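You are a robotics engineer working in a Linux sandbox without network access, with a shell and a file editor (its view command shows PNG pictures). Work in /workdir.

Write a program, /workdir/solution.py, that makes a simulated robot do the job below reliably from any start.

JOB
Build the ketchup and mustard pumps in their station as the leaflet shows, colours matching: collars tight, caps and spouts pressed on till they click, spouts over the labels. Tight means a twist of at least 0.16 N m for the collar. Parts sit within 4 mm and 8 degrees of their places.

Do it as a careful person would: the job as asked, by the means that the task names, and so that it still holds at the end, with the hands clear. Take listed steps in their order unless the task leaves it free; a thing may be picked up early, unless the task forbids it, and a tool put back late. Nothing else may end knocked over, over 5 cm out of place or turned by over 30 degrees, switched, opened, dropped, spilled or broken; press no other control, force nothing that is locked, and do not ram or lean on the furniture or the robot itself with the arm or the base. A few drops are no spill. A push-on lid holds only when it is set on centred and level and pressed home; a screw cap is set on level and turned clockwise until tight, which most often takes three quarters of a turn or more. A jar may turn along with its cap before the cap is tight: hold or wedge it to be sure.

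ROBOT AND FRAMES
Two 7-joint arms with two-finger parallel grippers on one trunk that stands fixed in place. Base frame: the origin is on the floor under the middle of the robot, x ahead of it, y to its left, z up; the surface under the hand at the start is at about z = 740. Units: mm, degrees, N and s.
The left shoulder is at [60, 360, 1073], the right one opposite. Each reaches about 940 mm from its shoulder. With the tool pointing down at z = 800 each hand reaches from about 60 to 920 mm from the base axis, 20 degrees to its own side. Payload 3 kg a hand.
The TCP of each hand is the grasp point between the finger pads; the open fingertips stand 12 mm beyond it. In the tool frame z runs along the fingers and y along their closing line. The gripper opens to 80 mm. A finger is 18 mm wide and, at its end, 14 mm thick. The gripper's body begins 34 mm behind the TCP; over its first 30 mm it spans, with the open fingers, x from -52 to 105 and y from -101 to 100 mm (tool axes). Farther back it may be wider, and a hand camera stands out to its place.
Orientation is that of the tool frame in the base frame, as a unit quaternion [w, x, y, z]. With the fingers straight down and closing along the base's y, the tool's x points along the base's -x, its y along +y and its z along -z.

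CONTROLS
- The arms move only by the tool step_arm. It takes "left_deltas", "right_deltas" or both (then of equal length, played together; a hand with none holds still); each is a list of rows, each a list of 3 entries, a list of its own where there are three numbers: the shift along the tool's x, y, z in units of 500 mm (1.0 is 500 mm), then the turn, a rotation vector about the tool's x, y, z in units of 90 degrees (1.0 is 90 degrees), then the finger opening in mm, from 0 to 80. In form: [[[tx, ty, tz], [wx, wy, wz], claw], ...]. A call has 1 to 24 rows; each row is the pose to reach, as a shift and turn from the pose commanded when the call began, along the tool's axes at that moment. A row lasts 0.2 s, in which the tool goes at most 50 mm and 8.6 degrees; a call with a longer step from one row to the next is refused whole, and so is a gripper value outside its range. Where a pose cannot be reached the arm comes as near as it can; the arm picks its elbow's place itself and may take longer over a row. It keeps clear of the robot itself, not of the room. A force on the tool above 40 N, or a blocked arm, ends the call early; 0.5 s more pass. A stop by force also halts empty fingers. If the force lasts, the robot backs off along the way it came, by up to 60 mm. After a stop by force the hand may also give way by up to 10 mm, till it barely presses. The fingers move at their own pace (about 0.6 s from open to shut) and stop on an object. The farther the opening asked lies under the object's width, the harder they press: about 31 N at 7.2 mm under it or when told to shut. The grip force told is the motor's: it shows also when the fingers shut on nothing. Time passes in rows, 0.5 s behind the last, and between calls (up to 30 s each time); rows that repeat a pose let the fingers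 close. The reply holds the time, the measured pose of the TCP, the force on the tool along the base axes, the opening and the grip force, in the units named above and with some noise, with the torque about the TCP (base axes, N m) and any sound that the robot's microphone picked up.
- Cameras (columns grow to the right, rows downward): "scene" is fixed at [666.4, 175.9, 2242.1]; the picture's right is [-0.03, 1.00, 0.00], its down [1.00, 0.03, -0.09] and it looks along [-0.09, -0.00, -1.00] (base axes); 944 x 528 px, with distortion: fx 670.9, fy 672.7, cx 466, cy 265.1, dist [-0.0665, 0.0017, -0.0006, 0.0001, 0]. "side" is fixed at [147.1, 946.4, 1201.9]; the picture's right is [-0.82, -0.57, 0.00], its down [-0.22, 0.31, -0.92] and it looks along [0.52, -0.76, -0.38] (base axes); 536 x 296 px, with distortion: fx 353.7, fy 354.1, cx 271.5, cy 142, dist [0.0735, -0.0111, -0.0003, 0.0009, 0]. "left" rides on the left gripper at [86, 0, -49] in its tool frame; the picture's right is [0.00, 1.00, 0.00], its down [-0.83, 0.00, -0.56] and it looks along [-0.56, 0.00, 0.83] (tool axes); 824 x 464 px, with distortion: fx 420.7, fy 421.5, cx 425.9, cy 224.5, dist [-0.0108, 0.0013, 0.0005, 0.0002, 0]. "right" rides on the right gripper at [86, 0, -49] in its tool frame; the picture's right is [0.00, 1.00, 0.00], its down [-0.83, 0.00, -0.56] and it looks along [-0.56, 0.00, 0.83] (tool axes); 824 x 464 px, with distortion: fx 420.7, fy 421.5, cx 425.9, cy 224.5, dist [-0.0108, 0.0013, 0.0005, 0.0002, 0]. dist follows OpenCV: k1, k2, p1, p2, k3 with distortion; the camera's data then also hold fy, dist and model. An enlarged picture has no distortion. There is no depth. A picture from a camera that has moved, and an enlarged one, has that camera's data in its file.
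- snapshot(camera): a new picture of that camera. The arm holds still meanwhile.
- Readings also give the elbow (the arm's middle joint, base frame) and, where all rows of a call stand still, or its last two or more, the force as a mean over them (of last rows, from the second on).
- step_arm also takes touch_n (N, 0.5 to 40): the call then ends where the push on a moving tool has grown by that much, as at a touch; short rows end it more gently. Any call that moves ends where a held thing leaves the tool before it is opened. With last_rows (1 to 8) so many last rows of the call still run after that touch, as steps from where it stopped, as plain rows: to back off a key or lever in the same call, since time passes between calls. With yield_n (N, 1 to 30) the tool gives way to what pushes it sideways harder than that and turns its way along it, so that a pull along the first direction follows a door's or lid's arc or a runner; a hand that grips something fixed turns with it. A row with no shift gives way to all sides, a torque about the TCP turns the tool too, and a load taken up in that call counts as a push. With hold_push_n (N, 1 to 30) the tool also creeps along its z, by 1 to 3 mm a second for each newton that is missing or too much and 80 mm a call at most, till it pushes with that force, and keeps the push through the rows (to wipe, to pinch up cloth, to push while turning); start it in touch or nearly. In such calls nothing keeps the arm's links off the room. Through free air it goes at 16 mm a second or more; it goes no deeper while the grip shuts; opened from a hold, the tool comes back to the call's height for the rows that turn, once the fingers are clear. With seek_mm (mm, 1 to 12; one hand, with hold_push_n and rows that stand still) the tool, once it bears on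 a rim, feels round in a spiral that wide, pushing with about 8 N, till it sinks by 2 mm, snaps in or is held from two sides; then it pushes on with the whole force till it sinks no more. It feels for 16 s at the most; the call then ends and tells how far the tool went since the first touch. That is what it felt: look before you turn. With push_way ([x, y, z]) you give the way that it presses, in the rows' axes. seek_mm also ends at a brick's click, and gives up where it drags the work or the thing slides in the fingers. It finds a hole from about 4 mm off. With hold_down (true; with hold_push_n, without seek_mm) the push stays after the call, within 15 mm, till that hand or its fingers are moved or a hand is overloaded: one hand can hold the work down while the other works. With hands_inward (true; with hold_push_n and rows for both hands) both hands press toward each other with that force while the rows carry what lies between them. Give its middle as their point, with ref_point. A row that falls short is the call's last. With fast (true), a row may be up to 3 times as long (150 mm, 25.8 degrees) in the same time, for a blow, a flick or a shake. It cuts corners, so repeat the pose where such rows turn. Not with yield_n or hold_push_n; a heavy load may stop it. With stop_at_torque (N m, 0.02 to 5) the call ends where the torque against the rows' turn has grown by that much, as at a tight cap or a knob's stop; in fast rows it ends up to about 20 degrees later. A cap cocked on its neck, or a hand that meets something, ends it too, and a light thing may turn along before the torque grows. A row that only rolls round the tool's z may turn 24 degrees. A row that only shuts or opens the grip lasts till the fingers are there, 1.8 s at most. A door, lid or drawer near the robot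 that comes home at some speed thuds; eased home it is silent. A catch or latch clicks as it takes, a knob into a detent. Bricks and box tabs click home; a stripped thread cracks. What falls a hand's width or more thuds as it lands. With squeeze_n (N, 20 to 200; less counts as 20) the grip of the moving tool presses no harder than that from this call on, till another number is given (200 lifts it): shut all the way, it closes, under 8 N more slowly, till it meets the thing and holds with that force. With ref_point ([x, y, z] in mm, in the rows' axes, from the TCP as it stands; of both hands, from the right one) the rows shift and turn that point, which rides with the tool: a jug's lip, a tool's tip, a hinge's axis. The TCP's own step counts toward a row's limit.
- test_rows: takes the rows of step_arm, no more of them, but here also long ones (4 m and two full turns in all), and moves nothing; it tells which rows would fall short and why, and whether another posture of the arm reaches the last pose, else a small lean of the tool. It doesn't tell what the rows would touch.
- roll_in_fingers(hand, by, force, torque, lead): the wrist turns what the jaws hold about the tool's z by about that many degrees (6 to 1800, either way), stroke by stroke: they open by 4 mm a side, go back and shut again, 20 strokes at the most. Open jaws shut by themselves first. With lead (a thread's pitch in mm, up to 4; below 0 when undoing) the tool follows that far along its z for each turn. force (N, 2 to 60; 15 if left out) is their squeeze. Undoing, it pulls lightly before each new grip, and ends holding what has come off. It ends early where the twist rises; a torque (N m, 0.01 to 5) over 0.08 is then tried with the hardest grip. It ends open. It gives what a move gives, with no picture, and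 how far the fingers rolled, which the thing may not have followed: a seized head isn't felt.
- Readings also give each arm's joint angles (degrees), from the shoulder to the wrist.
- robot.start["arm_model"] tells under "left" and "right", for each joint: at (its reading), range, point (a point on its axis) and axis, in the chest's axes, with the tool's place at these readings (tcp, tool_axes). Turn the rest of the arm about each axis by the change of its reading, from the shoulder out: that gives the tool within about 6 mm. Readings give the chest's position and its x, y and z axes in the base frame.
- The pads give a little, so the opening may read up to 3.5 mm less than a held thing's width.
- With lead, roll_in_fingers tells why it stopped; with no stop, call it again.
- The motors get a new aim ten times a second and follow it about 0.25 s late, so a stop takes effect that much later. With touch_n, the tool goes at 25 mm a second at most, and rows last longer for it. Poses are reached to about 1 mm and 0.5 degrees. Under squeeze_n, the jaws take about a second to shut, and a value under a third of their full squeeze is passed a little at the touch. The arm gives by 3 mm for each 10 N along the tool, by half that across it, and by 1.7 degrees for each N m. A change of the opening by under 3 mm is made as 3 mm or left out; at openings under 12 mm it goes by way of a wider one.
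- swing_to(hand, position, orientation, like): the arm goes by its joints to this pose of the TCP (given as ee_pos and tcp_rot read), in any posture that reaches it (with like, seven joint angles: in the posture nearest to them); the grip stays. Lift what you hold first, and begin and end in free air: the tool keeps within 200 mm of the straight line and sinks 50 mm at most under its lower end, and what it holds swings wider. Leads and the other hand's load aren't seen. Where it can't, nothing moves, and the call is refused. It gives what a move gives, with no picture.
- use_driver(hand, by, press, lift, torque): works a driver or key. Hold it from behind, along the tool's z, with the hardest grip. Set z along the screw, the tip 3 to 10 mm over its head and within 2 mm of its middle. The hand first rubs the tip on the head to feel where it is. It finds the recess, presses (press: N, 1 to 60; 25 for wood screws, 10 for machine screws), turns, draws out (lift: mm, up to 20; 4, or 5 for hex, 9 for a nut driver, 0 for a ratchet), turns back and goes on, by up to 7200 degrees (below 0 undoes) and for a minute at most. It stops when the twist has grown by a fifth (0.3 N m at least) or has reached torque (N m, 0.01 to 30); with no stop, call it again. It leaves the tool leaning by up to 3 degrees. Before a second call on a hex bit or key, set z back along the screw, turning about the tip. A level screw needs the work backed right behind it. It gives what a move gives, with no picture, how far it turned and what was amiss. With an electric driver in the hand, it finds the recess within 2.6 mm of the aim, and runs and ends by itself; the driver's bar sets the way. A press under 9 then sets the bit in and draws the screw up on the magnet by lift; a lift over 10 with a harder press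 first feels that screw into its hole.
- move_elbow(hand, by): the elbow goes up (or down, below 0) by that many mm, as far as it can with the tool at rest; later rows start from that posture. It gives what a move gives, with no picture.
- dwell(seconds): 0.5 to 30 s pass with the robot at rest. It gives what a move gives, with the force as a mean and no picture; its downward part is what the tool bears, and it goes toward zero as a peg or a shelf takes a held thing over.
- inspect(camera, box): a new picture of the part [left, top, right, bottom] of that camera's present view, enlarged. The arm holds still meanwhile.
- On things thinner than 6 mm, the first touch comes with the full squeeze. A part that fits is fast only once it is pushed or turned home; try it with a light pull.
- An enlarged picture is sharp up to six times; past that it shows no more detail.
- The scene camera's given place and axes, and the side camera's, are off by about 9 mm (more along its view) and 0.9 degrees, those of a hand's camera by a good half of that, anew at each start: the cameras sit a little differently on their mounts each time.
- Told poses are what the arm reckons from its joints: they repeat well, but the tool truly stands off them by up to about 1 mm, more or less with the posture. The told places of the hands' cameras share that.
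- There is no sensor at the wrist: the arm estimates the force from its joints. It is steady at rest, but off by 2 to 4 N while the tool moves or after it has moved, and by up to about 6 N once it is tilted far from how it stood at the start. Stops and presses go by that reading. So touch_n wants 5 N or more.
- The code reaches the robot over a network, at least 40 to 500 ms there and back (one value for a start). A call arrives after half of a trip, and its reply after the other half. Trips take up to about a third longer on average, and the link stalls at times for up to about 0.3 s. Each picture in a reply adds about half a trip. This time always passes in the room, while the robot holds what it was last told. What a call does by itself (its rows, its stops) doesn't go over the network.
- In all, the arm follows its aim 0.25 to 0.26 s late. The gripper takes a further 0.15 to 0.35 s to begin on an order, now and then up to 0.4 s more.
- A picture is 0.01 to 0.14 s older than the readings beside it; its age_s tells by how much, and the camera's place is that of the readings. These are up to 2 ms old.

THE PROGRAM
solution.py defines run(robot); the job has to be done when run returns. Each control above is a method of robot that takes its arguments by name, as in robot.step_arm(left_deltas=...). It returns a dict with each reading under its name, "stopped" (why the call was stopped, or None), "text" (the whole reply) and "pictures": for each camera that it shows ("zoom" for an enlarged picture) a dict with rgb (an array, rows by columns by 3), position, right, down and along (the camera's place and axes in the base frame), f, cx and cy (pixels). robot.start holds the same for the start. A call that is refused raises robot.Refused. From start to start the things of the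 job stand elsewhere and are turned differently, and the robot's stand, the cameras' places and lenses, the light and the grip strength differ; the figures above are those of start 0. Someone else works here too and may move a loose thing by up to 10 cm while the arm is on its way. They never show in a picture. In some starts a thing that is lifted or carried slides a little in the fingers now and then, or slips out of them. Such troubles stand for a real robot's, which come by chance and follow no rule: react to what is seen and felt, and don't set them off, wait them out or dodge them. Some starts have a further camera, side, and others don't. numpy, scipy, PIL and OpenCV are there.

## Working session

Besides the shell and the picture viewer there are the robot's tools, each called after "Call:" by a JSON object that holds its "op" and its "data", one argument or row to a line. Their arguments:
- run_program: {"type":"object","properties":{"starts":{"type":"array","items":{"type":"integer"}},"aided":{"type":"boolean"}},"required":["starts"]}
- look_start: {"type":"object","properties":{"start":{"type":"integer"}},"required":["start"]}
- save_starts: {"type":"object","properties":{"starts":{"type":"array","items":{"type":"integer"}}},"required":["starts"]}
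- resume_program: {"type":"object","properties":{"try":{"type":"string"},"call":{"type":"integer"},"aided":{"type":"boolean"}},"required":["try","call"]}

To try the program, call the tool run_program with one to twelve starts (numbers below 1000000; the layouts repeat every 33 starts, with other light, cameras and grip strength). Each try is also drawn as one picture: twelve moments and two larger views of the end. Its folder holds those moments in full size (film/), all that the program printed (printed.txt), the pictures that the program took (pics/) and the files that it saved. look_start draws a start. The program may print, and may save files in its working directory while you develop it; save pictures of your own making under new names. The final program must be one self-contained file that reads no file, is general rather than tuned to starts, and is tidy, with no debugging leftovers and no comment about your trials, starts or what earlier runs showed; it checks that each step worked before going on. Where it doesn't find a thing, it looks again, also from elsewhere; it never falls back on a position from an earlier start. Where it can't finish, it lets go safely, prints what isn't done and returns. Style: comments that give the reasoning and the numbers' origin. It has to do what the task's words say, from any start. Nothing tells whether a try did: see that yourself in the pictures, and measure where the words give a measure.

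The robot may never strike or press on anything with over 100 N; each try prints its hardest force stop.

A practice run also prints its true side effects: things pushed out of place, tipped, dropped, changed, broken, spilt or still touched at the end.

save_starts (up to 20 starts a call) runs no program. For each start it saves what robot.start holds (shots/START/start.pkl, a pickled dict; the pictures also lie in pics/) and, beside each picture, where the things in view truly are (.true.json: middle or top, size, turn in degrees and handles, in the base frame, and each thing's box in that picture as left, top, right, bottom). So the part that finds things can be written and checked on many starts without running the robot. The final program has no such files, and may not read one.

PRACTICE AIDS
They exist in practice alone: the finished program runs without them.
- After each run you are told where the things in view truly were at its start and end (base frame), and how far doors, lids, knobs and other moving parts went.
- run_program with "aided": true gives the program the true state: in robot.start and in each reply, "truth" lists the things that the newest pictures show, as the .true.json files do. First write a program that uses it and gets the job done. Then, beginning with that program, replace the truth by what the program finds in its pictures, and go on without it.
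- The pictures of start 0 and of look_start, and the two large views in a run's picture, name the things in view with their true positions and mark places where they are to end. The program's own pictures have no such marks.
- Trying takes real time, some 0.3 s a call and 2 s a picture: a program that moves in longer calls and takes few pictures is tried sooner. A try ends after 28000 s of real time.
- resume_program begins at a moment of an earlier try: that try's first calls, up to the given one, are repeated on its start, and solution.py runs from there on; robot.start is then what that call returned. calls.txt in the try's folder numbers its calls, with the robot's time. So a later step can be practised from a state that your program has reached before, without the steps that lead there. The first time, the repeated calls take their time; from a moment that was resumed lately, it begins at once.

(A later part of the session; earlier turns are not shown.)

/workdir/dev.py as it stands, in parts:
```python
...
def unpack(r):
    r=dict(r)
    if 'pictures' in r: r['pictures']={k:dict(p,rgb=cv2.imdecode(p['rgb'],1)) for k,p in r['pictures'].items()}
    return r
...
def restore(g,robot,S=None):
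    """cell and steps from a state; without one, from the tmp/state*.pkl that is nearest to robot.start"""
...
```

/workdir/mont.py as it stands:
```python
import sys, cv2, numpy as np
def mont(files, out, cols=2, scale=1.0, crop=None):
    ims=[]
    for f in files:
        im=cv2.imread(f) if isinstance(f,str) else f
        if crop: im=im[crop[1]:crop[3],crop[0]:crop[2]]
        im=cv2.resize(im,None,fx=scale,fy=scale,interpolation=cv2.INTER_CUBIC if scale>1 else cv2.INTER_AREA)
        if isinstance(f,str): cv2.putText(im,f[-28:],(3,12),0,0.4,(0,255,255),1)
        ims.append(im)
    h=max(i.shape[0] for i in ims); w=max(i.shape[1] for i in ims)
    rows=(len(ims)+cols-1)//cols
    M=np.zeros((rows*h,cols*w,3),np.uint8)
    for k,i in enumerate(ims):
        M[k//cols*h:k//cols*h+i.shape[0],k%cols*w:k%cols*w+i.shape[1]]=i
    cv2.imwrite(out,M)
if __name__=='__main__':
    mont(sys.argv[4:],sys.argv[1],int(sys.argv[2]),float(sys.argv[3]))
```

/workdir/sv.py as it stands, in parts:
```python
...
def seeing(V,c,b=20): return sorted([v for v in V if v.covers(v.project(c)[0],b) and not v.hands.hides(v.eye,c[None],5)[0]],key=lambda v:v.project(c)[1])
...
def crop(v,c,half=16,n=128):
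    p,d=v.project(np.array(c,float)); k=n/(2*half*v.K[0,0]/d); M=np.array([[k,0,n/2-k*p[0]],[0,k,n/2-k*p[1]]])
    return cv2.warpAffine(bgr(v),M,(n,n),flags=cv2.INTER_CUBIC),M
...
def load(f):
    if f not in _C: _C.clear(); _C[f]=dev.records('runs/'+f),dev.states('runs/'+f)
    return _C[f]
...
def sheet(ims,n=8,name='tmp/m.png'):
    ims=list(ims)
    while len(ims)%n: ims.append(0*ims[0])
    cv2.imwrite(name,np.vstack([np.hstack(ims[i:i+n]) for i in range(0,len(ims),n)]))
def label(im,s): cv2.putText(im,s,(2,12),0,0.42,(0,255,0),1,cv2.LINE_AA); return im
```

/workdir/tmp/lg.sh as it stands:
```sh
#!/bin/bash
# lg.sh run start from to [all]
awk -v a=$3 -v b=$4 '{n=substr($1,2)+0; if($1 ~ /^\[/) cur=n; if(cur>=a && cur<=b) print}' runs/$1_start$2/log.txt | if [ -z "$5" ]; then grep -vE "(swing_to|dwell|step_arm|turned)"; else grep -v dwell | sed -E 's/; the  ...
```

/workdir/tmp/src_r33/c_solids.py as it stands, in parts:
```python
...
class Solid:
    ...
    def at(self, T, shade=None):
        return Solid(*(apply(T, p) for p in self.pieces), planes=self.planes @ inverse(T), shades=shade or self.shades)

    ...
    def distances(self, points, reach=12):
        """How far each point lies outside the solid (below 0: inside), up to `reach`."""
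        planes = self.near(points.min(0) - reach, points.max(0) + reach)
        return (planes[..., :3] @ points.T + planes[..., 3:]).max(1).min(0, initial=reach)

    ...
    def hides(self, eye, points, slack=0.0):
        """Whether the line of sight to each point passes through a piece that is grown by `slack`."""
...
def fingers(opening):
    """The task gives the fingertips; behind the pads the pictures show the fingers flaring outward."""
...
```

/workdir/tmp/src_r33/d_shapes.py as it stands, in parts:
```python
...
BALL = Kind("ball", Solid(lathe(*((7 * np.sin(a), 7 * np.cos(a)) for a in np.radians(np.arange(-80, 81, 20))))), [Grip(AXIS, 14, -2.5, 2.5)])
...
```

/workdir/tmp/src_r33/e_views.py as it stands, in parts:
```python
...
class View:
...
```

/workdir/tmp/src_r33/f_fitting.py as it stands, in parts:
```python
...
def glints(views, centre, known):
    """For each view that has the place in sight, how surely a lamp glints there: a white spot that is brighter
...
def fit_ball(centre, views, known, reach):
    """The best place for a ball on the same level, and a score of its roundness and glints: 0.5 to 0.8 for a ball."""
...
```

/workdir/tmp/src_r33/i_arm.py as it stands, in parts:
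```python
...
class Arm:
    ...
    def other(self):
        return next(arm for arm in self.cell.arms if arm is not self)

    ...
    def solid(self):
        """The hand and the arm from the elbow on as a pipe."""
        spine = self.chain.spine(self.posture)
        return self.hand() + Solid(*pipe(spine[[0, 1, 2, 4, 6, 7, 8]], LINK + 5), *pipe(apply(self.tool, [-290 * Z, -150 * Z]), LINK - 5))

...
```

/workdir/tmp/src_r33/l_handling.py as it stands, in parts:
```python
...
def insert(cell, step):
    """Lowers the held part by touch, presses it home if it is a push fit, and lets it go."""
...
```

```bash
cd /workdir && W=230 bash tmp/lg.sh 033 31 188 300 all | head -50
```

```text
[188 309s] right swing_to [ 799.5 -179.5 1040.8] F [ 1.  -0.3 -1.3] M [19.  8. -3.] gap 22.9 
[190 310s] found steel ball [ 829.6 -259.3  747. ] [  0.   0. 100.] 0.39 ERR [  74.6 -115.3   -8. ] tilt 0/5
[190 310s] PICK red body left cost 12.6 lean 11 rel 75 [ 0.  17.  15.5] 31 0.8
[191 343s] left swing_to [ 783.6  494.6 1039.1] F [-0.8  1.   0.4] M [ -9. -13.  21.] gap 80.0 
[192 345s] left [869.2 505.  852.9] F [-0.1  1.  -0.1] M [-17.  -7.   8.] gap 40.0 
[194 346s] confirm red body [855.3 520.3 791.8] 0.82 moved [-0.1  2.   0.5] ERR [ 2.5  1.  -0.4] tilt 63/63 yaw -142/-143.0
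[195 350s] left [875.6 515.5 798.7] F [-0.8  0.   1. ] M [ 7. -6. 11.] gap 40.0 
[196 351s] left [875.7 515.2 798.6] F [-0.8  0.7  0.2] M [-10.  -8.  10.] gap 31.0 
[196 351s] SETDOWN red body [522.   74.  798.7] 4.8
[197 369s] left [ 782.8  498.9 1039.8] F [-0.9 -0.2 -0.9] M [ -3. -11.   3.] gap 31.0 
[198 375s] right swing_to [ 340.2 -399.8 1120. ] F [ 1.9 -1.6  1.8] M [ 30.  17. -16.] gap 22.9 
[199 378s] left swing_to [ 523.    75.6 1039.8] F [-0.1  0.3 -2.7] M [  6. -21.   3.] gap 31.0 
[200 380s] left [521.1  73.2 847.9] F [-1.2 -0.1 -2.1] M [ -5. -27.   5.] gap 31.0 
[201 383s] left [522.3  73.5 799.7] F [ 0.  -1.2 -2.1] M [18. -9.  9.] gap 31.0 STOP 2 (left hand): touch
[202 384s] left [523.2  74.2 799.6] F [ 0.2 -0.2 -1.8] M [-1. -8.  7.] gap 31.0 STOP 1 (left hand): touch
[203 385s] left [522.1  74.2 799.2] F [-0.5 -0.1  0.2] M [  2. -14.  21.] gap 40.0  heard: thud
[204 386s] left [523.   74.4 854.2] F [-0.2  0.3 -0.1] M [-6. -4.  8.] gap 40.0 
[205 388s] left [ 522.4   74.9 1040.1] F [-1.2 -0.4  0.6] M [ -1. -22.  12.] gap 40.0 
[206 391s] left swing_to [ 468.8  -52.  1040.1] F [-1.  -0.2 -0.4] M [ 14. -15.  14.] gap 40.0 
[209 395s] left swing_to [ 363.4   53.6 1039.1] F [-0.5  1.3  0.2] M [ -8. -12.  15.] gap 40.0 
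[212 399s] left swing_to [ 402.2  197.6 1039.8] F [-0.6 -0.4  0.9] M [ 12. -19.   5.] gap 40.0 
[215 403s] left swing_to [ 545.7  237.2 1039.3] F [-0.9  0.   1.4] M [ -1. -33.   3.] gap 40.0 
[218 406s] left swing_to [ 652.4  130.6 1039.7] F [-0.3 -0.3 -0.2] M [ 0. -4. 17.] gap 40.0 
[221 410s] left swing_to [ 613.5  -13.3 1039.8] F [-0.9 -0.7 -0.4] M [ 1. -9. 22.] gap 40.0 
[224 421s] left swing_to [ 720.4  121.5 1129.6] F [-0.7 -0.1  0.7] M [ 3.  8. 10.] gap 40.0 
[227 425s] left swing_to [ 720.8  121.7 1129.4] F [-0.4  1.2  1.1] M [-10.  21.   1.] gap 40.0 
[230 428s] left swing_to [ 720.4  121.5 1129.2] F [-1.6  1.6  0.5] M [ 4. -4. -2.] gap 40.0 
[233 433s] left swing_to [ 679.9  171.4 1079.2] F [0.6 0.6 0.2] M [-8.  2.  9.] gap 40.0 
[236 437s] left swing_to [ 480.   211.4 1080. ] F [-0.9 -0.5  0.4] M [ 19. -22.  15.] gap 40.0 
[239 440s] left swing_to [ 480.4  411.5 1079.5] F [-1.3 -0.4  0.3] M [  8. -26.   4.] gap 40.0 
[242 443s] left swing_to [ 480.3  501.1 1159.7] F [ 0.1 -0.5 -0.5] M [ 16. -13.   0.] gap 40.0 
[245 446s] left swing_to [ 619.8  501.2 1079.8] F [-1.8  0.5  1. ] M [-11. -33.   8.] gap 40.0 
[248 448s] left swing_to [ 690.1  209.9 1079.1] F [-0.8 -0.7 -0.3] M [ 16. -14.  10.] gap 40.0 
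[251 453s] left swing_to [ 830.2  501.6 1079.2] F [-1.8 -0.2  0.9] M [  4. -21.  19.] gap 40.0 
[254 457s] left swing_to [ 830.   212.3 1159.4] F [-0.6 -0.4  0. ] M [ 13. -17.  10.] gap 40.0 
[257 461s] left swing_to [ 690.   210.7 1159.4] F [0.2 0.  1.8] M [15. 19. 16.] gap 40.0 
[260 467s] left swing_to [ 339.8  399.6 1120. ] F [-0.2 -0.3  0.3] M [20.  5. 10.] gap 40.0 
[261 470s] right swing_to [ 719.5    0.3 1130.7] F [-0.4 -2.2 -1.6] M [ 20. -10.   7.] gap 22.9 
[264 474s] right swing_to [ 720.2    0.2 1130.4] F [ 0.1 -1.5 -2. ] M [ 26. -11.   1.] gap 22.9 
[267 476s] right swing_to [ 720.    -0.4 1130.8] F [ 1.  -1.4 -1.6] M [ 15. -11.   2.] gap 22.9 
[270 481s] right swing_to [ 679.7  -49.8 1081.1] F [ 0.4 -1.5  0.7] M [30. 16. -4.] gap 22.9 
[273 484s] right swing_to [ 479.5  -90.7 1080.2] F [1.1 0.7 1.2] M [ 10.  27. -12.] gap 22.9 
[276 487s] right swing_to [ 479.7 -289.8 1080.2] F [-0.3  0.4 -0.2] M [  2.   1. -15.] gap 22.9 
[279 490s] right swing_to [ 480.3 -379.9 1159.9] F [0.1 0.  1.3] M [10.  1. -8.] gap 22.9 
[282 493s] right swing_to [ 620.2 -379.6 1080.3] F [-0.8 -1.3 -0.2] M [ 28.  -8. -10.] gap 22.9 
[285 496s] right swing_to [ 689.6  -88.9 1080.6] F [ 0.  -0.8  0.2] M [ 17.   8. -14.] gap 22.9 
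[288 501s] right swing_to [ 829.7 -379.4 1080.8] F [0.3 0.4 0.4] M [  1.   5. -20.] gap 22.9 
[291 505s] right swing_to [ 690.4  -90.8 1160.4] F [ 1.1 -0.2 -0.8] M [-1. 10. -9.] gap 22.9 
[293 506s] PRINT red pump's body: the red body has to be taken anew
[294 540s] right swing_to [ 340.3 -400.5 1119.8] F [ 1.2 -0.6  1.8] M [23. 13. -6.] gap 22.9 
```

```bash
cd /workdir && cat tmp/tr.py tmp/vw.py; python tmp/tr.py 033_start31 194 225 "pump body" 520,80; python tmp/vw.py 033_start31 194 208 211
```

```text
import sys; sys.path.insert(0,'/workdir')
import dev,numpy as np
f,a,b,name=sys.argv[1],int(sys.argv[2]),int(sys.argv[3]),sys.argv[4]; near=np.array(eval(sys.argv[5])) if len(sys.argv)>5 else None
rec=dev.records('/workdir/runs/'+f); last=None; out=[]
for k in range(a,min(b+1,len(rec))):
    r=rec[k][2]
    if isinstance(r,str): continue
    C=[t for t in r.get('truth',[]) if name in t['name']]
    if near is not None and C: C=[min(C,key=lambda t:np.linalg.norm(t['centre'][:len(near)]-near))]
    s=' '.join(f"{[int(v) for v in t['centre']]} y{t.get('yaw')} t{t.get('tilt')}" for t in C)
    if s and s!=last: out.append(f'{k}:{s}'); last=s
print(' | '.join(out))
import sys; sys.path.insert(0,'.')
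import dev,cv2,numpy as np
from mont import mont
f=sys.argv[1]; rec=dev.records('runs/'+f); ims=[]
for k in map(int,sys.argv[2:]):
    while rec[k][0]!='snapshot': k+=1
    p=list(dev.unpack(rec[k][2])['pictures'].values())[0]; im=p['rgb'][...,::-1].copy(); cv2.putText(im,str(k),(5,25),0,0.8,(0,255,0),2); ims.append(im)
while len(ims)%2 and len(ims)>1: ims.append(0*ims[0])
cv2.imwrite('tmp/m.png',np.vstack([np.hstack(ims[i:i+2]) for i in range(0,len(ims),2)]))
194:[798, -282, 780] y-59.0 t58 | 199:[479, 91, 1026] y179.0 t74 | 200:[477, 89, 834] y179.0 t74 | 201:[478, 89, 786] y180.0 t74 | 202:[479, 90, 787] y-180.0 t74 | 203:[241, 280, 101] y59.0 t70 | 204:[373, 492, 51] y-162.0 t179
```

View /workdir/runs/033_start31/film.png

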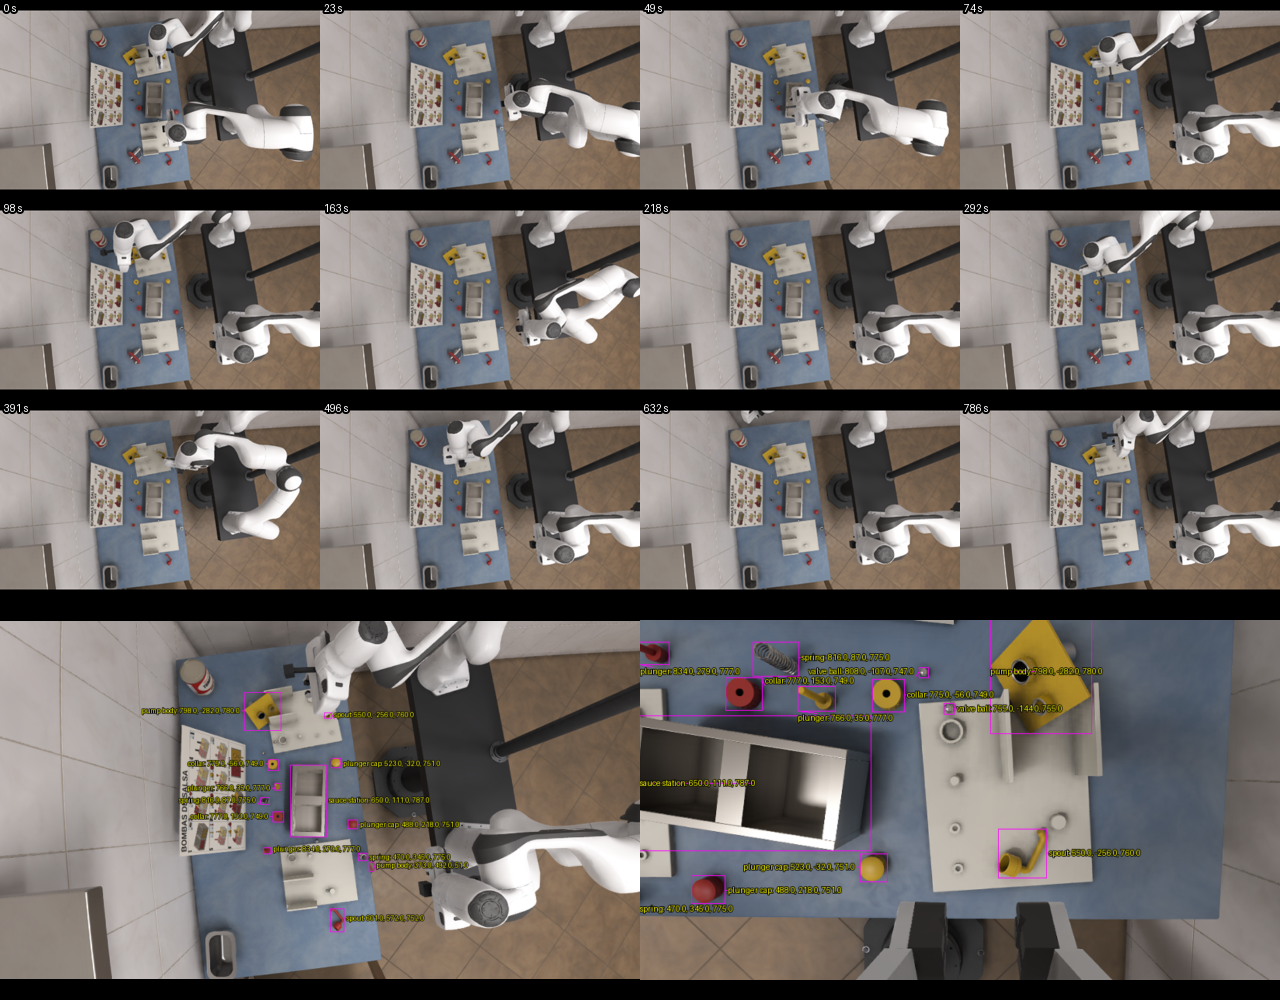

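```bash
cd /workdir && W=230 bash tmp/lg.sh 033 31 163 172 all; python tmp/tr.py 033_start31 1 200 "valve ball" 753,-137;  python tmp/tr.py 033_start31 1 200 "pump body" 796,-274; python tmp/tr.py 033_start31 1 200 "valve ball" 637,267; cat sv.py; cat src/g_finding.py
```

```text
[164 244s] found steel ball [ 759.5 -219.3  755. ] [  0.   0. 100.] 0.38 ERR [  6.5 -82.3   0. ] tilt 0/1
[164 244s] hemmed steel ball [ 759.5 -219.3  755. ] inf 9.6
[164 244s] PICK steel ball right cost 9.6 lean 45 rel 45 [3.7 0.3 7.3] 14 -3.5
[165 277s] right swing_to [ 703.  -202.  1040.8] F [-1.3 -1.8 -0.1] M [23. -9. 23.] gap 80.0 
[166 279s] right [ 755.  -176.3  801.4] F [-0.4 -1.   0.4] M [27. -4. 20.] gap 22.9 
[168 280s] confirm steel ball hidden ERR [58.2  1.3 58.5] tilt 0/1
[169 282s] right [ 757.6 -195.6  780.8] F [-0.4 -1.  -0.9] M [-3. -8.  6.] gap 22.9 STOP 2 (right hand): touch
[170 284s] right [ 757.6 -197.7  778.8] F [-0.8 -0.9 -0.5] M [ 8. -1. 18.] gap 22.9 STOP 1 (right hand): touch
[170 284s] PRINT red pump's body: the right hand got no hold of the steel ball
[171 285s] right [ 751.5 -141.7  836.1] F [ 0.3 -3.1 -1.8] M [18.  2. 17.] gap 22.9 
[172 287s] right [ 688.9 -175.  1039.8] F [-0.4 -1.3 -0.8] M [10. -4. 11.] gap 22.9 
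1:[753, -137, 755] y82.0 t1 | 169:[754, -142, 755] y81.0 t2 | 170:[755, -144, 755] y81.0 t5
1:[796, -274, 780] y-60.0 t58 | 169:[798, -279, 780] y-60.0 t58 | 170:[798, -282, 780] y-59.0 t58
1:[637, 267, 747] y151.0 t46 | 4:[619, 462, 755] y-73.0 t0 | 16:[637, 267, 747] y151.0 t46 | 28:[619, 462, 755] y-73.0 t0 | 31:[637, 267, 747] y151.0 t46 | 85:[619, 462, 755] y-73.0 t0 | 98:[637, 267, 747] y151.0 t46 | 110:[619, 462, 755] y-73.0 t0 | 113:[637, 267, 747] y151.0 t46 | 122:[619, 462, 755] y-73.0 t0
import mods,dev,numpy as np,cv2,pickle,time,sys
from mont import mont
import tl
G=mods.load(); globals().update({k:v for k,v in G.items() if not k.startswith('__')})
np.set_printoptions(precision=1,suppress=True,linewidth=170); cv2.setNumThreads(1)
def toolof(r,h): return pose(Rotation.from_quat(np.roll(r[h+'_tcp_rot'],-1)).as_matrix(),r[h+'_ee_pos'])
def folder(s):
    import glob; return [f for f in sorted(glob.glob(f'runs/*_start{s}')) if f.split('/')[1][:3] in SURVEYS][-1]
SURVEYS=['024','025']
def views(s,cal=True):
    rec=dev.records(folder(s)); cell=Cell(SimpleNamespace(start=rec[0][2])); out=[]; A={a.side:a for a in cell.arms}
    if cal:
        for a,c in zip(cell.arms,pickle.load(open(f'tmp/cal{s}.pkl','rb'))): a.camera,a.offsets=c
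    for n,k,r in rec:
        if isinstance(r,str): continue
        if 'left_ee_pos' in r: cell.reading=r
        if n=='snapshot' and k['camera']!='scene':
            a=A[k['camera']]; out.append(View(dev.unpack(r)['pictures'][a.side],a,fingers(a.gap).at(a.tool)))
    return out
def bgr(v): return v.rgb[...,::-1].copy()
def ortho(v,z,x=(380,1100),y=(-760,860),res=2,img=None):
    H=v.P@np.array([[0,res,x[0]],[res,0,y[0]],[0,0,z],[0,0,1]])
    return cv2.warpPerspective(bgr(v) if img is None else img,H,(int((y[1]-y[0])/res),int((x[1]-x[0])/res)),flags=cv2.INTER_LINEAR|cv2.WARP_INVERSE_MAP)
def overlay(v,kind,T,shade=None,size=110,zoom=2,known=Solid()):
    pts,_=outline(v,kind.shown.at(T),1.5); c=v.project(apply(T,kind.shown.skin(5).mean(0)))[0]
    ext=max(np.ptp(v.project(pts)[0],axis=0).max()*1.25,40) if len(pts) else 60; k=size*zoom/ext
    M=np.array([[k,0,size*zoom/2-k*c[0]],[0,k,size*zoom/2-k*c[1]]])
    src=bgr(v) if shade is None else cv2.cvtColor(v.shade(shade,T[:3,3]),cv2.COLOR_GRAY2BGR)
    im=cv2.warpAffine(src,M,(size*zoom,)*2,flags=cv2.INTER_CUBIC)
    if len(pts):
        hid=known.hides(v.eye,pts,-0.5)|v.hands.hides(v.eye,pts,1.5)
        for p,h in zip(v.project(pts)[0]@M[:,:2].T+M[:,2],hid): cv2.circle(im,(int(p[0]*8),int(p[1]*8)),6,(255,0,255) if h else (0,255,0),-1,cv2.LINE_AA,3)
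    return im
def seeing(V,c,b=20): return sorted([v for v in V if v.covers(v.project(c)[0],b) and not v.hands.hides(v.eye,c[None],5)[0]],key=lambda v:v.project(c)[1])
def run_views(f):
    """all views of a run by call number, each with .truth (newest) and .reading"""
    rec=dev.records(f); cell=Cell(SimpleNamespace(start=rec[0][2])); out={}; A={a.side:a for a in cell.arms}; tr=[]
    for a,c in zip(cell.arms,pickle.load(open(f+'/cal.pkl','rb'))): a.camera,a.offsets=c
    for i,(n,k,r) in enumerate(rec):
        if isinstance(r,str): continue
        if 'left_ee_pos' in r: cell.reading=r
        if n=='snapshot' and k['camera']!='scene':
            a=A[k['camera']]; v=out[i]=View(dev.unpack(r)['pictures'][a.side],a,fingers(a.gap).at(a.tool)+a.other.solid()); v.truth=r.get('truth',[]); v.reading=cell.reading
    return out
def crop(v,c,half=16,n=128):
    p,d=v.project(np.array(c,float)); k=n/(2*half*v.K[0,0]/d); M=np.array([[k,0,n/2-k*p[0]],[0,k,n/2-k*p[1]]])
    return cv2.warpAffine(bgr(v),M,(n,n),flags=cv2.INTER_CUBIC),M
def dots(im,M,v,pts,col=(0,255,0)):
    for p in v.project(pts)[0]@M[:,:2].T+M[:,2]: cv2.circle(im,(int(p[0]*8),int(p[1]*8)),6,col,-1,cv2.LINE_AA,3)
    return im
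_C={}
def load(f):
    if f not in _C: _C.clear(); _C[f]=dev.records('runs/'+f),dev.states('runs/'+f)
    return _C[f]
def moment(f,k):
    """cell, steps and view for the snapshot call k (or the last one before) of run f"""
    rec,S=load(f)
    while rec[k][0]!='snapshot': k-=1
    cell,steps=dev.restore(G,None,dict(S[k-1],start=rec[0][2])); side=rec[k][1]['camera']; a=next(a for a in cell.arms if a.side==side)
    v=View(dev.unpack(rec[k][2])['pictures'][side],a,fingers(a.gap).at(a.tool)+a.other.solid()); v.truth=dev.TRUTH[:]=rec[k][2].get('truth',[]); v.k=k
    return cell,steps,v
def grep(run,pat):
    import glob,re
    for f in sorted(glob.glob(f'runs/{run}_start*')):
        for l in open(f+'/log.txt'):
            if re.search(pat,l): yield f[5:],int(l[1:].split()[0]),l.strip()
def sheet(ims,n=8,name='tmp/m.png'):
    ims=list(ims)
    while len(ims)%n: ims.append(0*ims[0])
    cv2.imwrite(name,np.vstack([np.hstack(ims[i:i+n]) for i in range(0,len(ims),n)]))
def label(im,s): cv2.putText(im,s,(2,12),0,0.42,(0,255,0),1,cv2.LINE_AA); return im
# ----------------------------------------------------------------------------------------------
# Finding things without a guess.
# ----------------------------------------------------------------------------------------------


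def match_drawing(layer, grid, points, signs, yaws):
    """The place and yaw at which the layer is brightest under the drawing's points of sign +1 and darkest
    under those of sign -1, and that contrast."""
    weights = signs / np.where(signs > 0, np.sum(signs > 0), np.sum(signs < 0))
    half = int(np.linalg.norm(points, axis=1).max() / grid.cell) + 1
    soft = np.pad(cv2.GaussianBlur(layer, (0, 0), 4 / grid.cell), half)
    trials = []
    for yaw in yaws:
        stencil = np.zeros((2 * half + 1,) * 2, np.float32)
        np.add.at(stencil, tuple(np.round(points @ turn(Z, yaw)[:2, :2].T / grid.cell).astype(int).T + half), weights)
        _, value, _, cell = cv2.minMaxLoc(cv2.matchTemplate(soft, stencil, cv2.TM_CCORR))
        trials.append((value, *grid.places(cell[::-1]), yaw))

    def contrast(guess):
        cells = (points @ turn(Z, guess[2])[:2, :2].T + guess[:2] - grid.low[:2]) / grid.cell
        return map_coordinates(layer, cells.T, order=1) @ weights

    guess = np.array(max(trials)[1:])
    best = minimize(lambda g: -contrast(g), guess, method="Nelder-Mead",
                    options=dict(initial_simplex=guess + np.vstack([np.zeros(3), np.diag([3, 3, 1.5])]), xatol=0.02))
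    return shift(*best.x[:2], grid.low[2]) @ turn(Z, best.x[2]), -best.fun


def frames(*rectangles):
    """Points round rectangles that are given by x and y range, sign last; and each point's sign."""
    lines = [evenly(box(x, y, (0, 0))[0, [0, 1, 2, 3, 0], :2], 3) for x, y, _ in rectangles]
    return np.vstack(lines), np.repeat([r[2] for r in rectangles], [len(line) for line in lines])


def level(views, shade, low, high, z, cell=2, known=Solid()):
    """One level of votes, and its grid."""
    grid = Grid((*low[:2], z), (*high[:2], z), cell)
    return grid.vote(views, shade, known)[..., 0], grid


def find_station(views, low, high, least=0.28):
    """The station by the outer edge of its top, turned so that the labels fit; None if that edge has too little
    contrast. An empty station gives about 0.5, one with pumps in it 0.2."""
    edges, grid = level(views, "edge", low, high, STATION_TOP, 1.5)
    # An edge at this very height leaves a thin line; all else leaves broad smears, which the top-hat filter drops.
    lines = cv2.morphologyEx(edges, cv2.MORPH_TOPHAT, np.ones((5, 5)))
    drawing = frames(((-132, 132), (-62, 62), 1), ((-140, 140), (-70, 70), -1), ((-4, 4), (-50, 50), -1))
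    T, contrast = match_drawing(lines, grid, *drawing, range(0, 180, 3))

    def labels_seen(T):
        seen = 0
        for colour, x in WELLS.items():
            points = apply(T, np.mgrid[x - 35:x + 35:8j, -62:-61, -55:-30:4j].reshape(3, -1).T)
            for view in views:
                pixels = view.project(points)[0]
                if apply(inverse(T), view.eye)[1] < -62:
                    seen += np.sum(lookup(view.shade(colour, points[0]), pixels[None])[0] * view.covers(pixels))
        return seen

    return max(T, T @ turn(Z, 180), key=labels_seen) if contrast > least else None


def find_furniture(views, low, high):
    """The table's extent, and the solid of the table and all that stands on and round it for good.

    The racks and the leaflet stand out against the table's blue. A can and a pan take up its far
    corners, and there may be a wall behind any edge but the near one.
    """
    blue, grid = level(views, "blue", low, high, TABLE)
    labels = cv2.connectedComponents(cv2.morphologyEx((blue > 0.5).astype(np.uint8), cv2.MORPH_OPEN, np.ones((3, 3))))[1]
    top = grid.places(np.argwhere(np.isin(labels, np.flatnonzero(np.bincount(labels.flat) > 2000)[1:])))
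    low, high = np.percentile(top, [0.2, 99.8], axis=0)

    def footprint(z, length, width, x, y):
        blue, grid = level(views, "blue", (x[0], y[0]), (x[1], y[1]), z)
        drawing = frames(*(((-length / 2 - d, length / 2 + d), (-width / 2 - d, width / 2 + d), np.sign(d)) for d in (-40, -8, -2, 2, 8)))
        return match_drawing(blue, grid, *drawing, range(-45, 45, 3))[0]

    rack = [RACK_PLATE, *RACK_FITTINGS]
    furniture = LEAFLET.at(footprint(TABLE, 192, 420, (high[0] - 300, high[0]), (low[1], high[1])))
    for side, y in (1, (0, high[1])), (-1, (low[1], 50)):
        furniture += Solid(*(piece * [1, side, 1] for piece in rack)).at(footprint(RACK_TOP, 280, 240, (low[0], high[0] - 150), y))
    far = (high[0] - 190, high[0])
    return low, high, furniture + Solid(box((low[0] - 5, 2000), (-2000, 2000), (0, TABLE)),
                                        box(far, (low[1], low[1] + 200), (TABLE, TABLE + 160)),
                                        box(far, (high[1] - 235, high[1]), (TABLE, TABLE + 110)),
                                        box((high[0], 2000), (-2000, 2000), (0, 2000)),
                                        box((low[0], 2000), (-2000, low[1] - 10), (0, 2000)),
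                                        box((low[0], 2000), (high[1] + 10, 2000), (0, TABLE + 200)))


def guesses(kind, votes, grid, count):
    """Different poses in which the kind fills voted cells and has empty ones round it: the best upright
    one, then the best of any turn."""
    # The votes are compared with the part's own cells, both blurred so that a rough turn will do.
    own = Grid(kind.shown.low.min(0) - 12, kind.shown.high.max(0) + 12, grid.cell)
    places = own.places(np.argwhere(np.ones(own.shape)))
    ideal = gaussian_filter(ramp(-kind.shown.distances(places), -2, 2).reshape(own.shape), 1.2).ravel()
    chance = ideal * np.linalg.norm(places - kind.middle, axis=1) ** (3 if kind is BODY else 1.5)
    sample = np.random.default_rng(0).choice(len(places), 100, replace=False, p=chance / chance.sum())
    places, ideal = places[sample], ideal[sample, None].astype(np.float32)
    margin = 100 // grid.cell
    blurred = np.pad(gaussian_filter(ramp(votes, 0.55, 0.85), 1.2), margin)
    strides = np.array(blurred.strides) // blurred.itemsize
    cells = np.argwhere(votes > 0.65)
    crowding = gaussian_filter(votes * (votes > 0.65), (25 if kind is BODY else 3) / grid.cell, mode="constant")[tuple(cells.T)]
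    cells = cells[np.argsort(-crowding)[:4000:4 if kind is BODY else 3]]
    # Directions spread evenly over the sphere by the golden angle; the body's plate is alike on both sides.
    ups = 300 if kind is BODY else 100
    tilts = [np.eye(4)] + [turn(Z, 137.5 * k) @ turn(Y, np.degrees(np.arccos(1 - (2 * k + 1) / ups))) for k in range(ups)]
    turns = [tilt @ turn(Z, spin) @ shift(-kind.middle) for tilt in tilts[:ups // 2 if kind is BODY else None] for spin in kind.spins]
    starts, scores = (cells + margin) @ strides, []
    for R in turns:
        excess = blurred.ravel()[starts + (np.round(apply(R, places) / grid.cell).astype(int) @ strides)[:, None]] - ideal
        # Where few views meet, the votes are fatter than the part; too little weighs more than too much.
        scores.append(np.exp(-np.mean(np.maximum(0.3 * excess, -excess) ** 2, 0) / np.mean(ideal ** 2)))
    scores, chosen = np.array(scores), []
    tips = np.array([apply(R, [kind.middle + 30 * Z, kind.shown.pieces[-1].mean((0, 1))]) for R in turns])
    while len(chosen) < count and scores.any():
        among = scores if chosen else scores[:len(kind.spins)]
        r, c = np.unravel_index(np.argmax(among), among.shape)
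        chosen.append(shift(grid.places(cells[c])) @ turns[r])
        close = np.linalg.norm(cells - cells[c], axis=1) * grid.cell < 20
        scores[:, close] *= np.where(np.linalg.norm(tips - tips[r], axis=2).max(1) < 15, 0, 0.95)[:, None]
    return chosen


def right_way_round(kind, shade, T, views, known):
    """Of the poses that have nearly this outline, the one whose marks show best; and its share."""
    rivals = [fit(kind, shade, T @ other, views, leeway(30, 40), (6, 4, 3, 2), known) for other in (np.eye(4), *kind.alike)]

    def likelihood(T, share):
        # Parts lie upside down only after a fall.
        return share + (0.4 * marks_seen(kind, shade, T, views, known) + 0.03 * T[2, 2]) * bool(kind.alike) - (not has_room(kind, T, known))

    return max(rivals, key=lambda rival: likelihood(*rival))


def at_rest(kind, shade, T, views, known):
    """A spring's pose as it can rest on what is under it, and its share. The views tell little of its height."""
    for _ in range(2):
        T = rested(kind, T, 15)
        # What it overlaps by less than 2 mm is beside it, and so is what a lying one overlaps by 7 mm of its end.
        ends = apply(T, kind.solid.pieces[0].reshape(-1, 3) * [1, 1, 0.85 + 0.15 * abs(T[2, 2])])
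        fall = next((mm for mm in range(-15, 200) if known.distances(ends - (mm + 2.5) * Z, 1).min() < -2), 0)
        T, share = fit(kind, shade, up(T, -fall), views, leeway((30, 30, 0.2), (1, 1, 40) if abs(T[2, 2]) > 0.99 else 40), (6, 4, 3, 2), known)
    return T, share


def has_room(kind, T, known):
    """Whether the pose leaves all else in peace, within the errors of a far view."""
    cores = np.array([piece.mean((0, 1)) for piece in kind.solid.pieces])
    return known.distances(apply(T, cores)).min() > -1 and known.distances(apply(T, kind.skin)).min() > -6


def find_parts(wanted, shade, views, grid, known):
    """Poses for the wanted kinds of one shade, as far as they show: triples of kind, pose and share.

    A small part fits into the cells of a larger one, so each round takes its finds out of the votes.
    """
    wanted, found = list(wanted), []
    for least in (0.5, 0.42, 0.35) if shade == "steel" else (0.78, 0.65, 0.5):
        if not wanted:
            break
        votes = grid.vote(views, shade, known)
        cells = np.argwhere(votes > 0.3)
        votes[tuple(cells[distances_in_lots(known, grid.places(cells)) < 2].T)] = 0
        trials = [(kind, *fit(kind, shade, T, views, leeway(30, 40), (20, 20, 14, 8, 5, 3) if kind is BODY else (10, 8, 5, 3), known))
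                  for kind in dict.fromkeys(wanted) for T in guesses(kind, votes, grid, 5)]
        # Most parts stand upright, and a squat one may have been fitted on its side.
        trials += [(kind, *fit(kind, shade, shift(apply(T, kind.middle) - kind.middle), views, leeway(30, 10), (6, 4, 3), known))
                   for kind, T, share in trials if kind in (COLLAR, CAP) and share > 0.5 and T[2, 2] < 0.98]
        for kind, T, share in sorted(trials, key=lambda trial: -trial[2]):
            if kind in wanted and share > least - 0.1 and known.distances(apply(T, [kind.middle]))[0] > 0:
                T, share = (at_rest if kind is SPRING else right_way_round)(kind, shade, T, views, known)
                if share > least and has_room(kind, T, known):
                    wanted.remove(kind)
                    found.append((kind, T, share))
                    known += kind.solid.at(T, shade)
    return found


def distances_in_lots(solid, points):
    return np.concatenate([np.zeros(0)] + [solid.distances(points[k:k + 2000]) for k in range(0, len(points), 2000)])


def find_balls(count, views, low, high, known):
    """Poses and scores of balls that rest on the table, a rack, the station or a pump's plate."""
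    trials = []
    for floor in TABLE, RACK_TOP, STATION_TOP, STATION_TOP + 5:
        edges, grid = level(views, "edge", low, high, floor + 7, 2, known)
        blobs = cv2.GaussianBlur(edges, (0, 0), 2) - cv2.GaussianBlur(edges, (0, 0), 6)
        peaks = grid.places(np.argwhere((blobs == cv2.dilate(blobs, np.ones((5, 5)))) & (blobs > 0.08)))
        for x, y in peaks:
            centre = np.array([x, y, floor + 7])
            above, below = known.distances(np.array([centre, centre - 9 * Z]))
            if above > 4 and below < 0:
                trials.append(fit_ball(centre, views, known, 7))
    found = []
    for T, score in sorted(trials, key=lambda trial: -trial[1]):
        if len(found) < count and score > 0.35 and known.distances(T[None, :3, 3])[0] > 5:
            found.append((BALL, T, score))
            known += BALL.solid.at(T)
    return found
```

```bash
cd /workdir && cat src/f_fitting.py | sed -n 95,160p; cat > tmp/b9.py <<'E'
import sys; sys.path.insert(0,'/workdir')
from sv import *
f='033_start31'; rec,S=load(f); ims=[]
ks=[k for k in range(1,164) if rec[k][0]=='snapshot']
cell,steps=dev.restore(G,None,dict(S[164],start=rec[0][2])); A={a.side:a for a in cell.arms}; V=[]
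for k in ks:
    cell.reading=S[k-1]['reading']; a=A[rec[k][1]['camera']]; v=View(dev.unpack(rec[k][2])['pictures'][a.side],a,fingers(a.gap).at(a.tool)+a.other.solid()); v.k=k; V.append(v)
known=cell.solid(*[p for p in cell.parts if p.kind is BALL])
for c in np.array([[637,267,747.],[759.5,-219.3,755]]):
  for v in seeing(V,c)[:16]:
    im,M=crop(v,c,30,150); h=known.hides(v.eye,c[None],-0.5)[0]; ims.append(label(im,f'{v.k} {"H" if h else ""} {glints([v],c,known)}'))
  print(fit_ball(c,V,known,7), known.distances(np.array([c,c-9*Z])))
  while len(ims)%8: ims.append(0*ims[0])
sheet(ims)
E
python tmp/b9.py
```

```text
    """A fitted pose as the part can rest: upright if it leans by no more than the doubt, and not in the table."""
    if angle_between(T[:3, 2], Z * np.sign(T[2, 2])) < doubt:
        T = aligned(T @ shift(kind.middle), Z * np.sign(T[2, 2])) @ shift(-kind.middle)
    # A part that seems to dip in by more than a fit's error hangs over the table's edge.
    dip = TABLE - apply(T, kind.skin)[:, 2].min()
    return up(T, dip) if 0 < dip < 4 else T


def marks_seen(kind, shade, T, views, known):
    """From 1 if the part's bare marks show as gaps in its shade, to -1 if the shade covers them."""
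    marks, shown, values = apply(T, kind.marks), kind.shown.at(T), []
    for view in views:
        pixels = view.project(marks)[0]
        beyond = marks + 150 * unit(marks - view.eye)
        telling = view.covers(pixels) & shown.hides(view.eye, beyond, -1) & ~(shown + view.hands + known).hides(view.eye, marks)
        # Little light gets into a hole.
        usual = np.percentile(lookup(view.rgb, view.project(apply(T, kind.skin))[0][None])[0].max(1), 70)
        lit = ramp(lookup(view.rgb, pixels[None])[0].max(1) / (usual + 1), 0.35, 0.6)
        values.append((1 - lit * lookup(view.shade(shade, marks[0]), pixels[None])[0] / 127)[telling])
    return np.concatenate(values).sum() / (sum(map(len, values)) + len(marks))


def roundness(views, centres, known):
    """How sharp a border runs round a ball at each of these places, which lie close together.

    A polished ball has no shade of its own. On a rack its outline shows; on the table, the line on which it
    mirrors the horizon. Soft shadows change as much just outside such a line as across it.
    """
    scores, middle = [np.zeros(len(centres))], centres.mean(0)
    for view in views:
        sight = unit(view.eye - middle)
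        for line in circle(np.zeros(3), sight, 7), 7 * unit(sight + circle(np.zeros(3), Z, 1)):
            clear = in_sight(view, middle + line, known)
            if clear.sum() > 20:
                step = max(0.6, np.linalg.norm(middle - view.eye) / view.K[0, 0]) * unit(line - line.mean(0))
                inner, outer, far = (lookup(view.rgb, view.project(centres[:, None] + (line + k * step)[clear])[0]) for k in (-1, 1, 3))
                contrast = np.abs(inner - outer).sum(-1) - np.abs(outer - far).sum(-1)
                scores.append(np.clip(contrast / (outer.sum(-1) + 60) / 0.15, -0.3, 1).mean(1))
    return np.sum(scores, 0) / max(len(scores) - 1, 2)


def in_sight(view, points, known):
    return view.covers(view.project(points)[0], 12) & ~view.hands.hides(view.eye, points, 2) & ~known.hides(view.eye, points, -1)


def glints(views, centre, known):
    """For each view that has the place in sight, how surely a lamp glints there: a white spot that is brighter
    than all on a ring of 3.5 mm round it. Edges, corners and tubes have none."""
    found = []
    for view in views:
        if in_sight(view, centre[None] + 4 * Z, known)[0]:
            ring = circle(np.zeros(3), centre - view.eye, 1)
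            spots = centre + np.mgrid[-4.5:4.6:0.5, -4.5:4.6:0.5].reshape(2, -1).T @ ring[[0, 8]]
            white = lookup(view.rgb, view.project(spots[:, None] + np.vstack([np.zeros(3), 3.5 * ring]))[0]).min(-1)
            found.append(ramp(np.max((white[:, 0] - white[:, 1:].max(1)) / (white[:, 0] + 20)), 0.02, 0.15))
    return found


def fit_ball(centre, views, known, reach):
    """The best place for a ball on the same level, and a score of its roundness and glints: 0.5 to 0.8 for a ball."""
    for span in reach, reach / 6:
        centres = centre + np.mgrid[-1:1:17j, -1:1:17j, 0:1].reshape(3, -1).T * span
        scores = roundness(views, centres, known)
        centre = centres[np.argmax(scores)]
    seen = glints(views, centre, known)
    return shift(centre), np.sqrt(max(scores.max(), 0) * sum(seen) / (len(seen) + 1))
(array([[  1. ,   0. ,   0. , 636.3],
       [  0. ,   1. ,   0. , 270.4],
       [  0. ,   0. ,   1. , 747. ],
       [  0. ,   0. ,   0. ,   1. ]]), np.float64(0.6748624269963276)) [ 7. -2.]
(array([[   1. ,    0. ,    0. ,  760.5],
       [   0. ,    1. ,    0. , -219.2],
       [   0. ,    0. ,    1. ,  755. ],
       [   0. ,    0. ,    0. ,    1. ]]), np.float64(0.3315516628098931)) [ 6.9 -2. ]
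```

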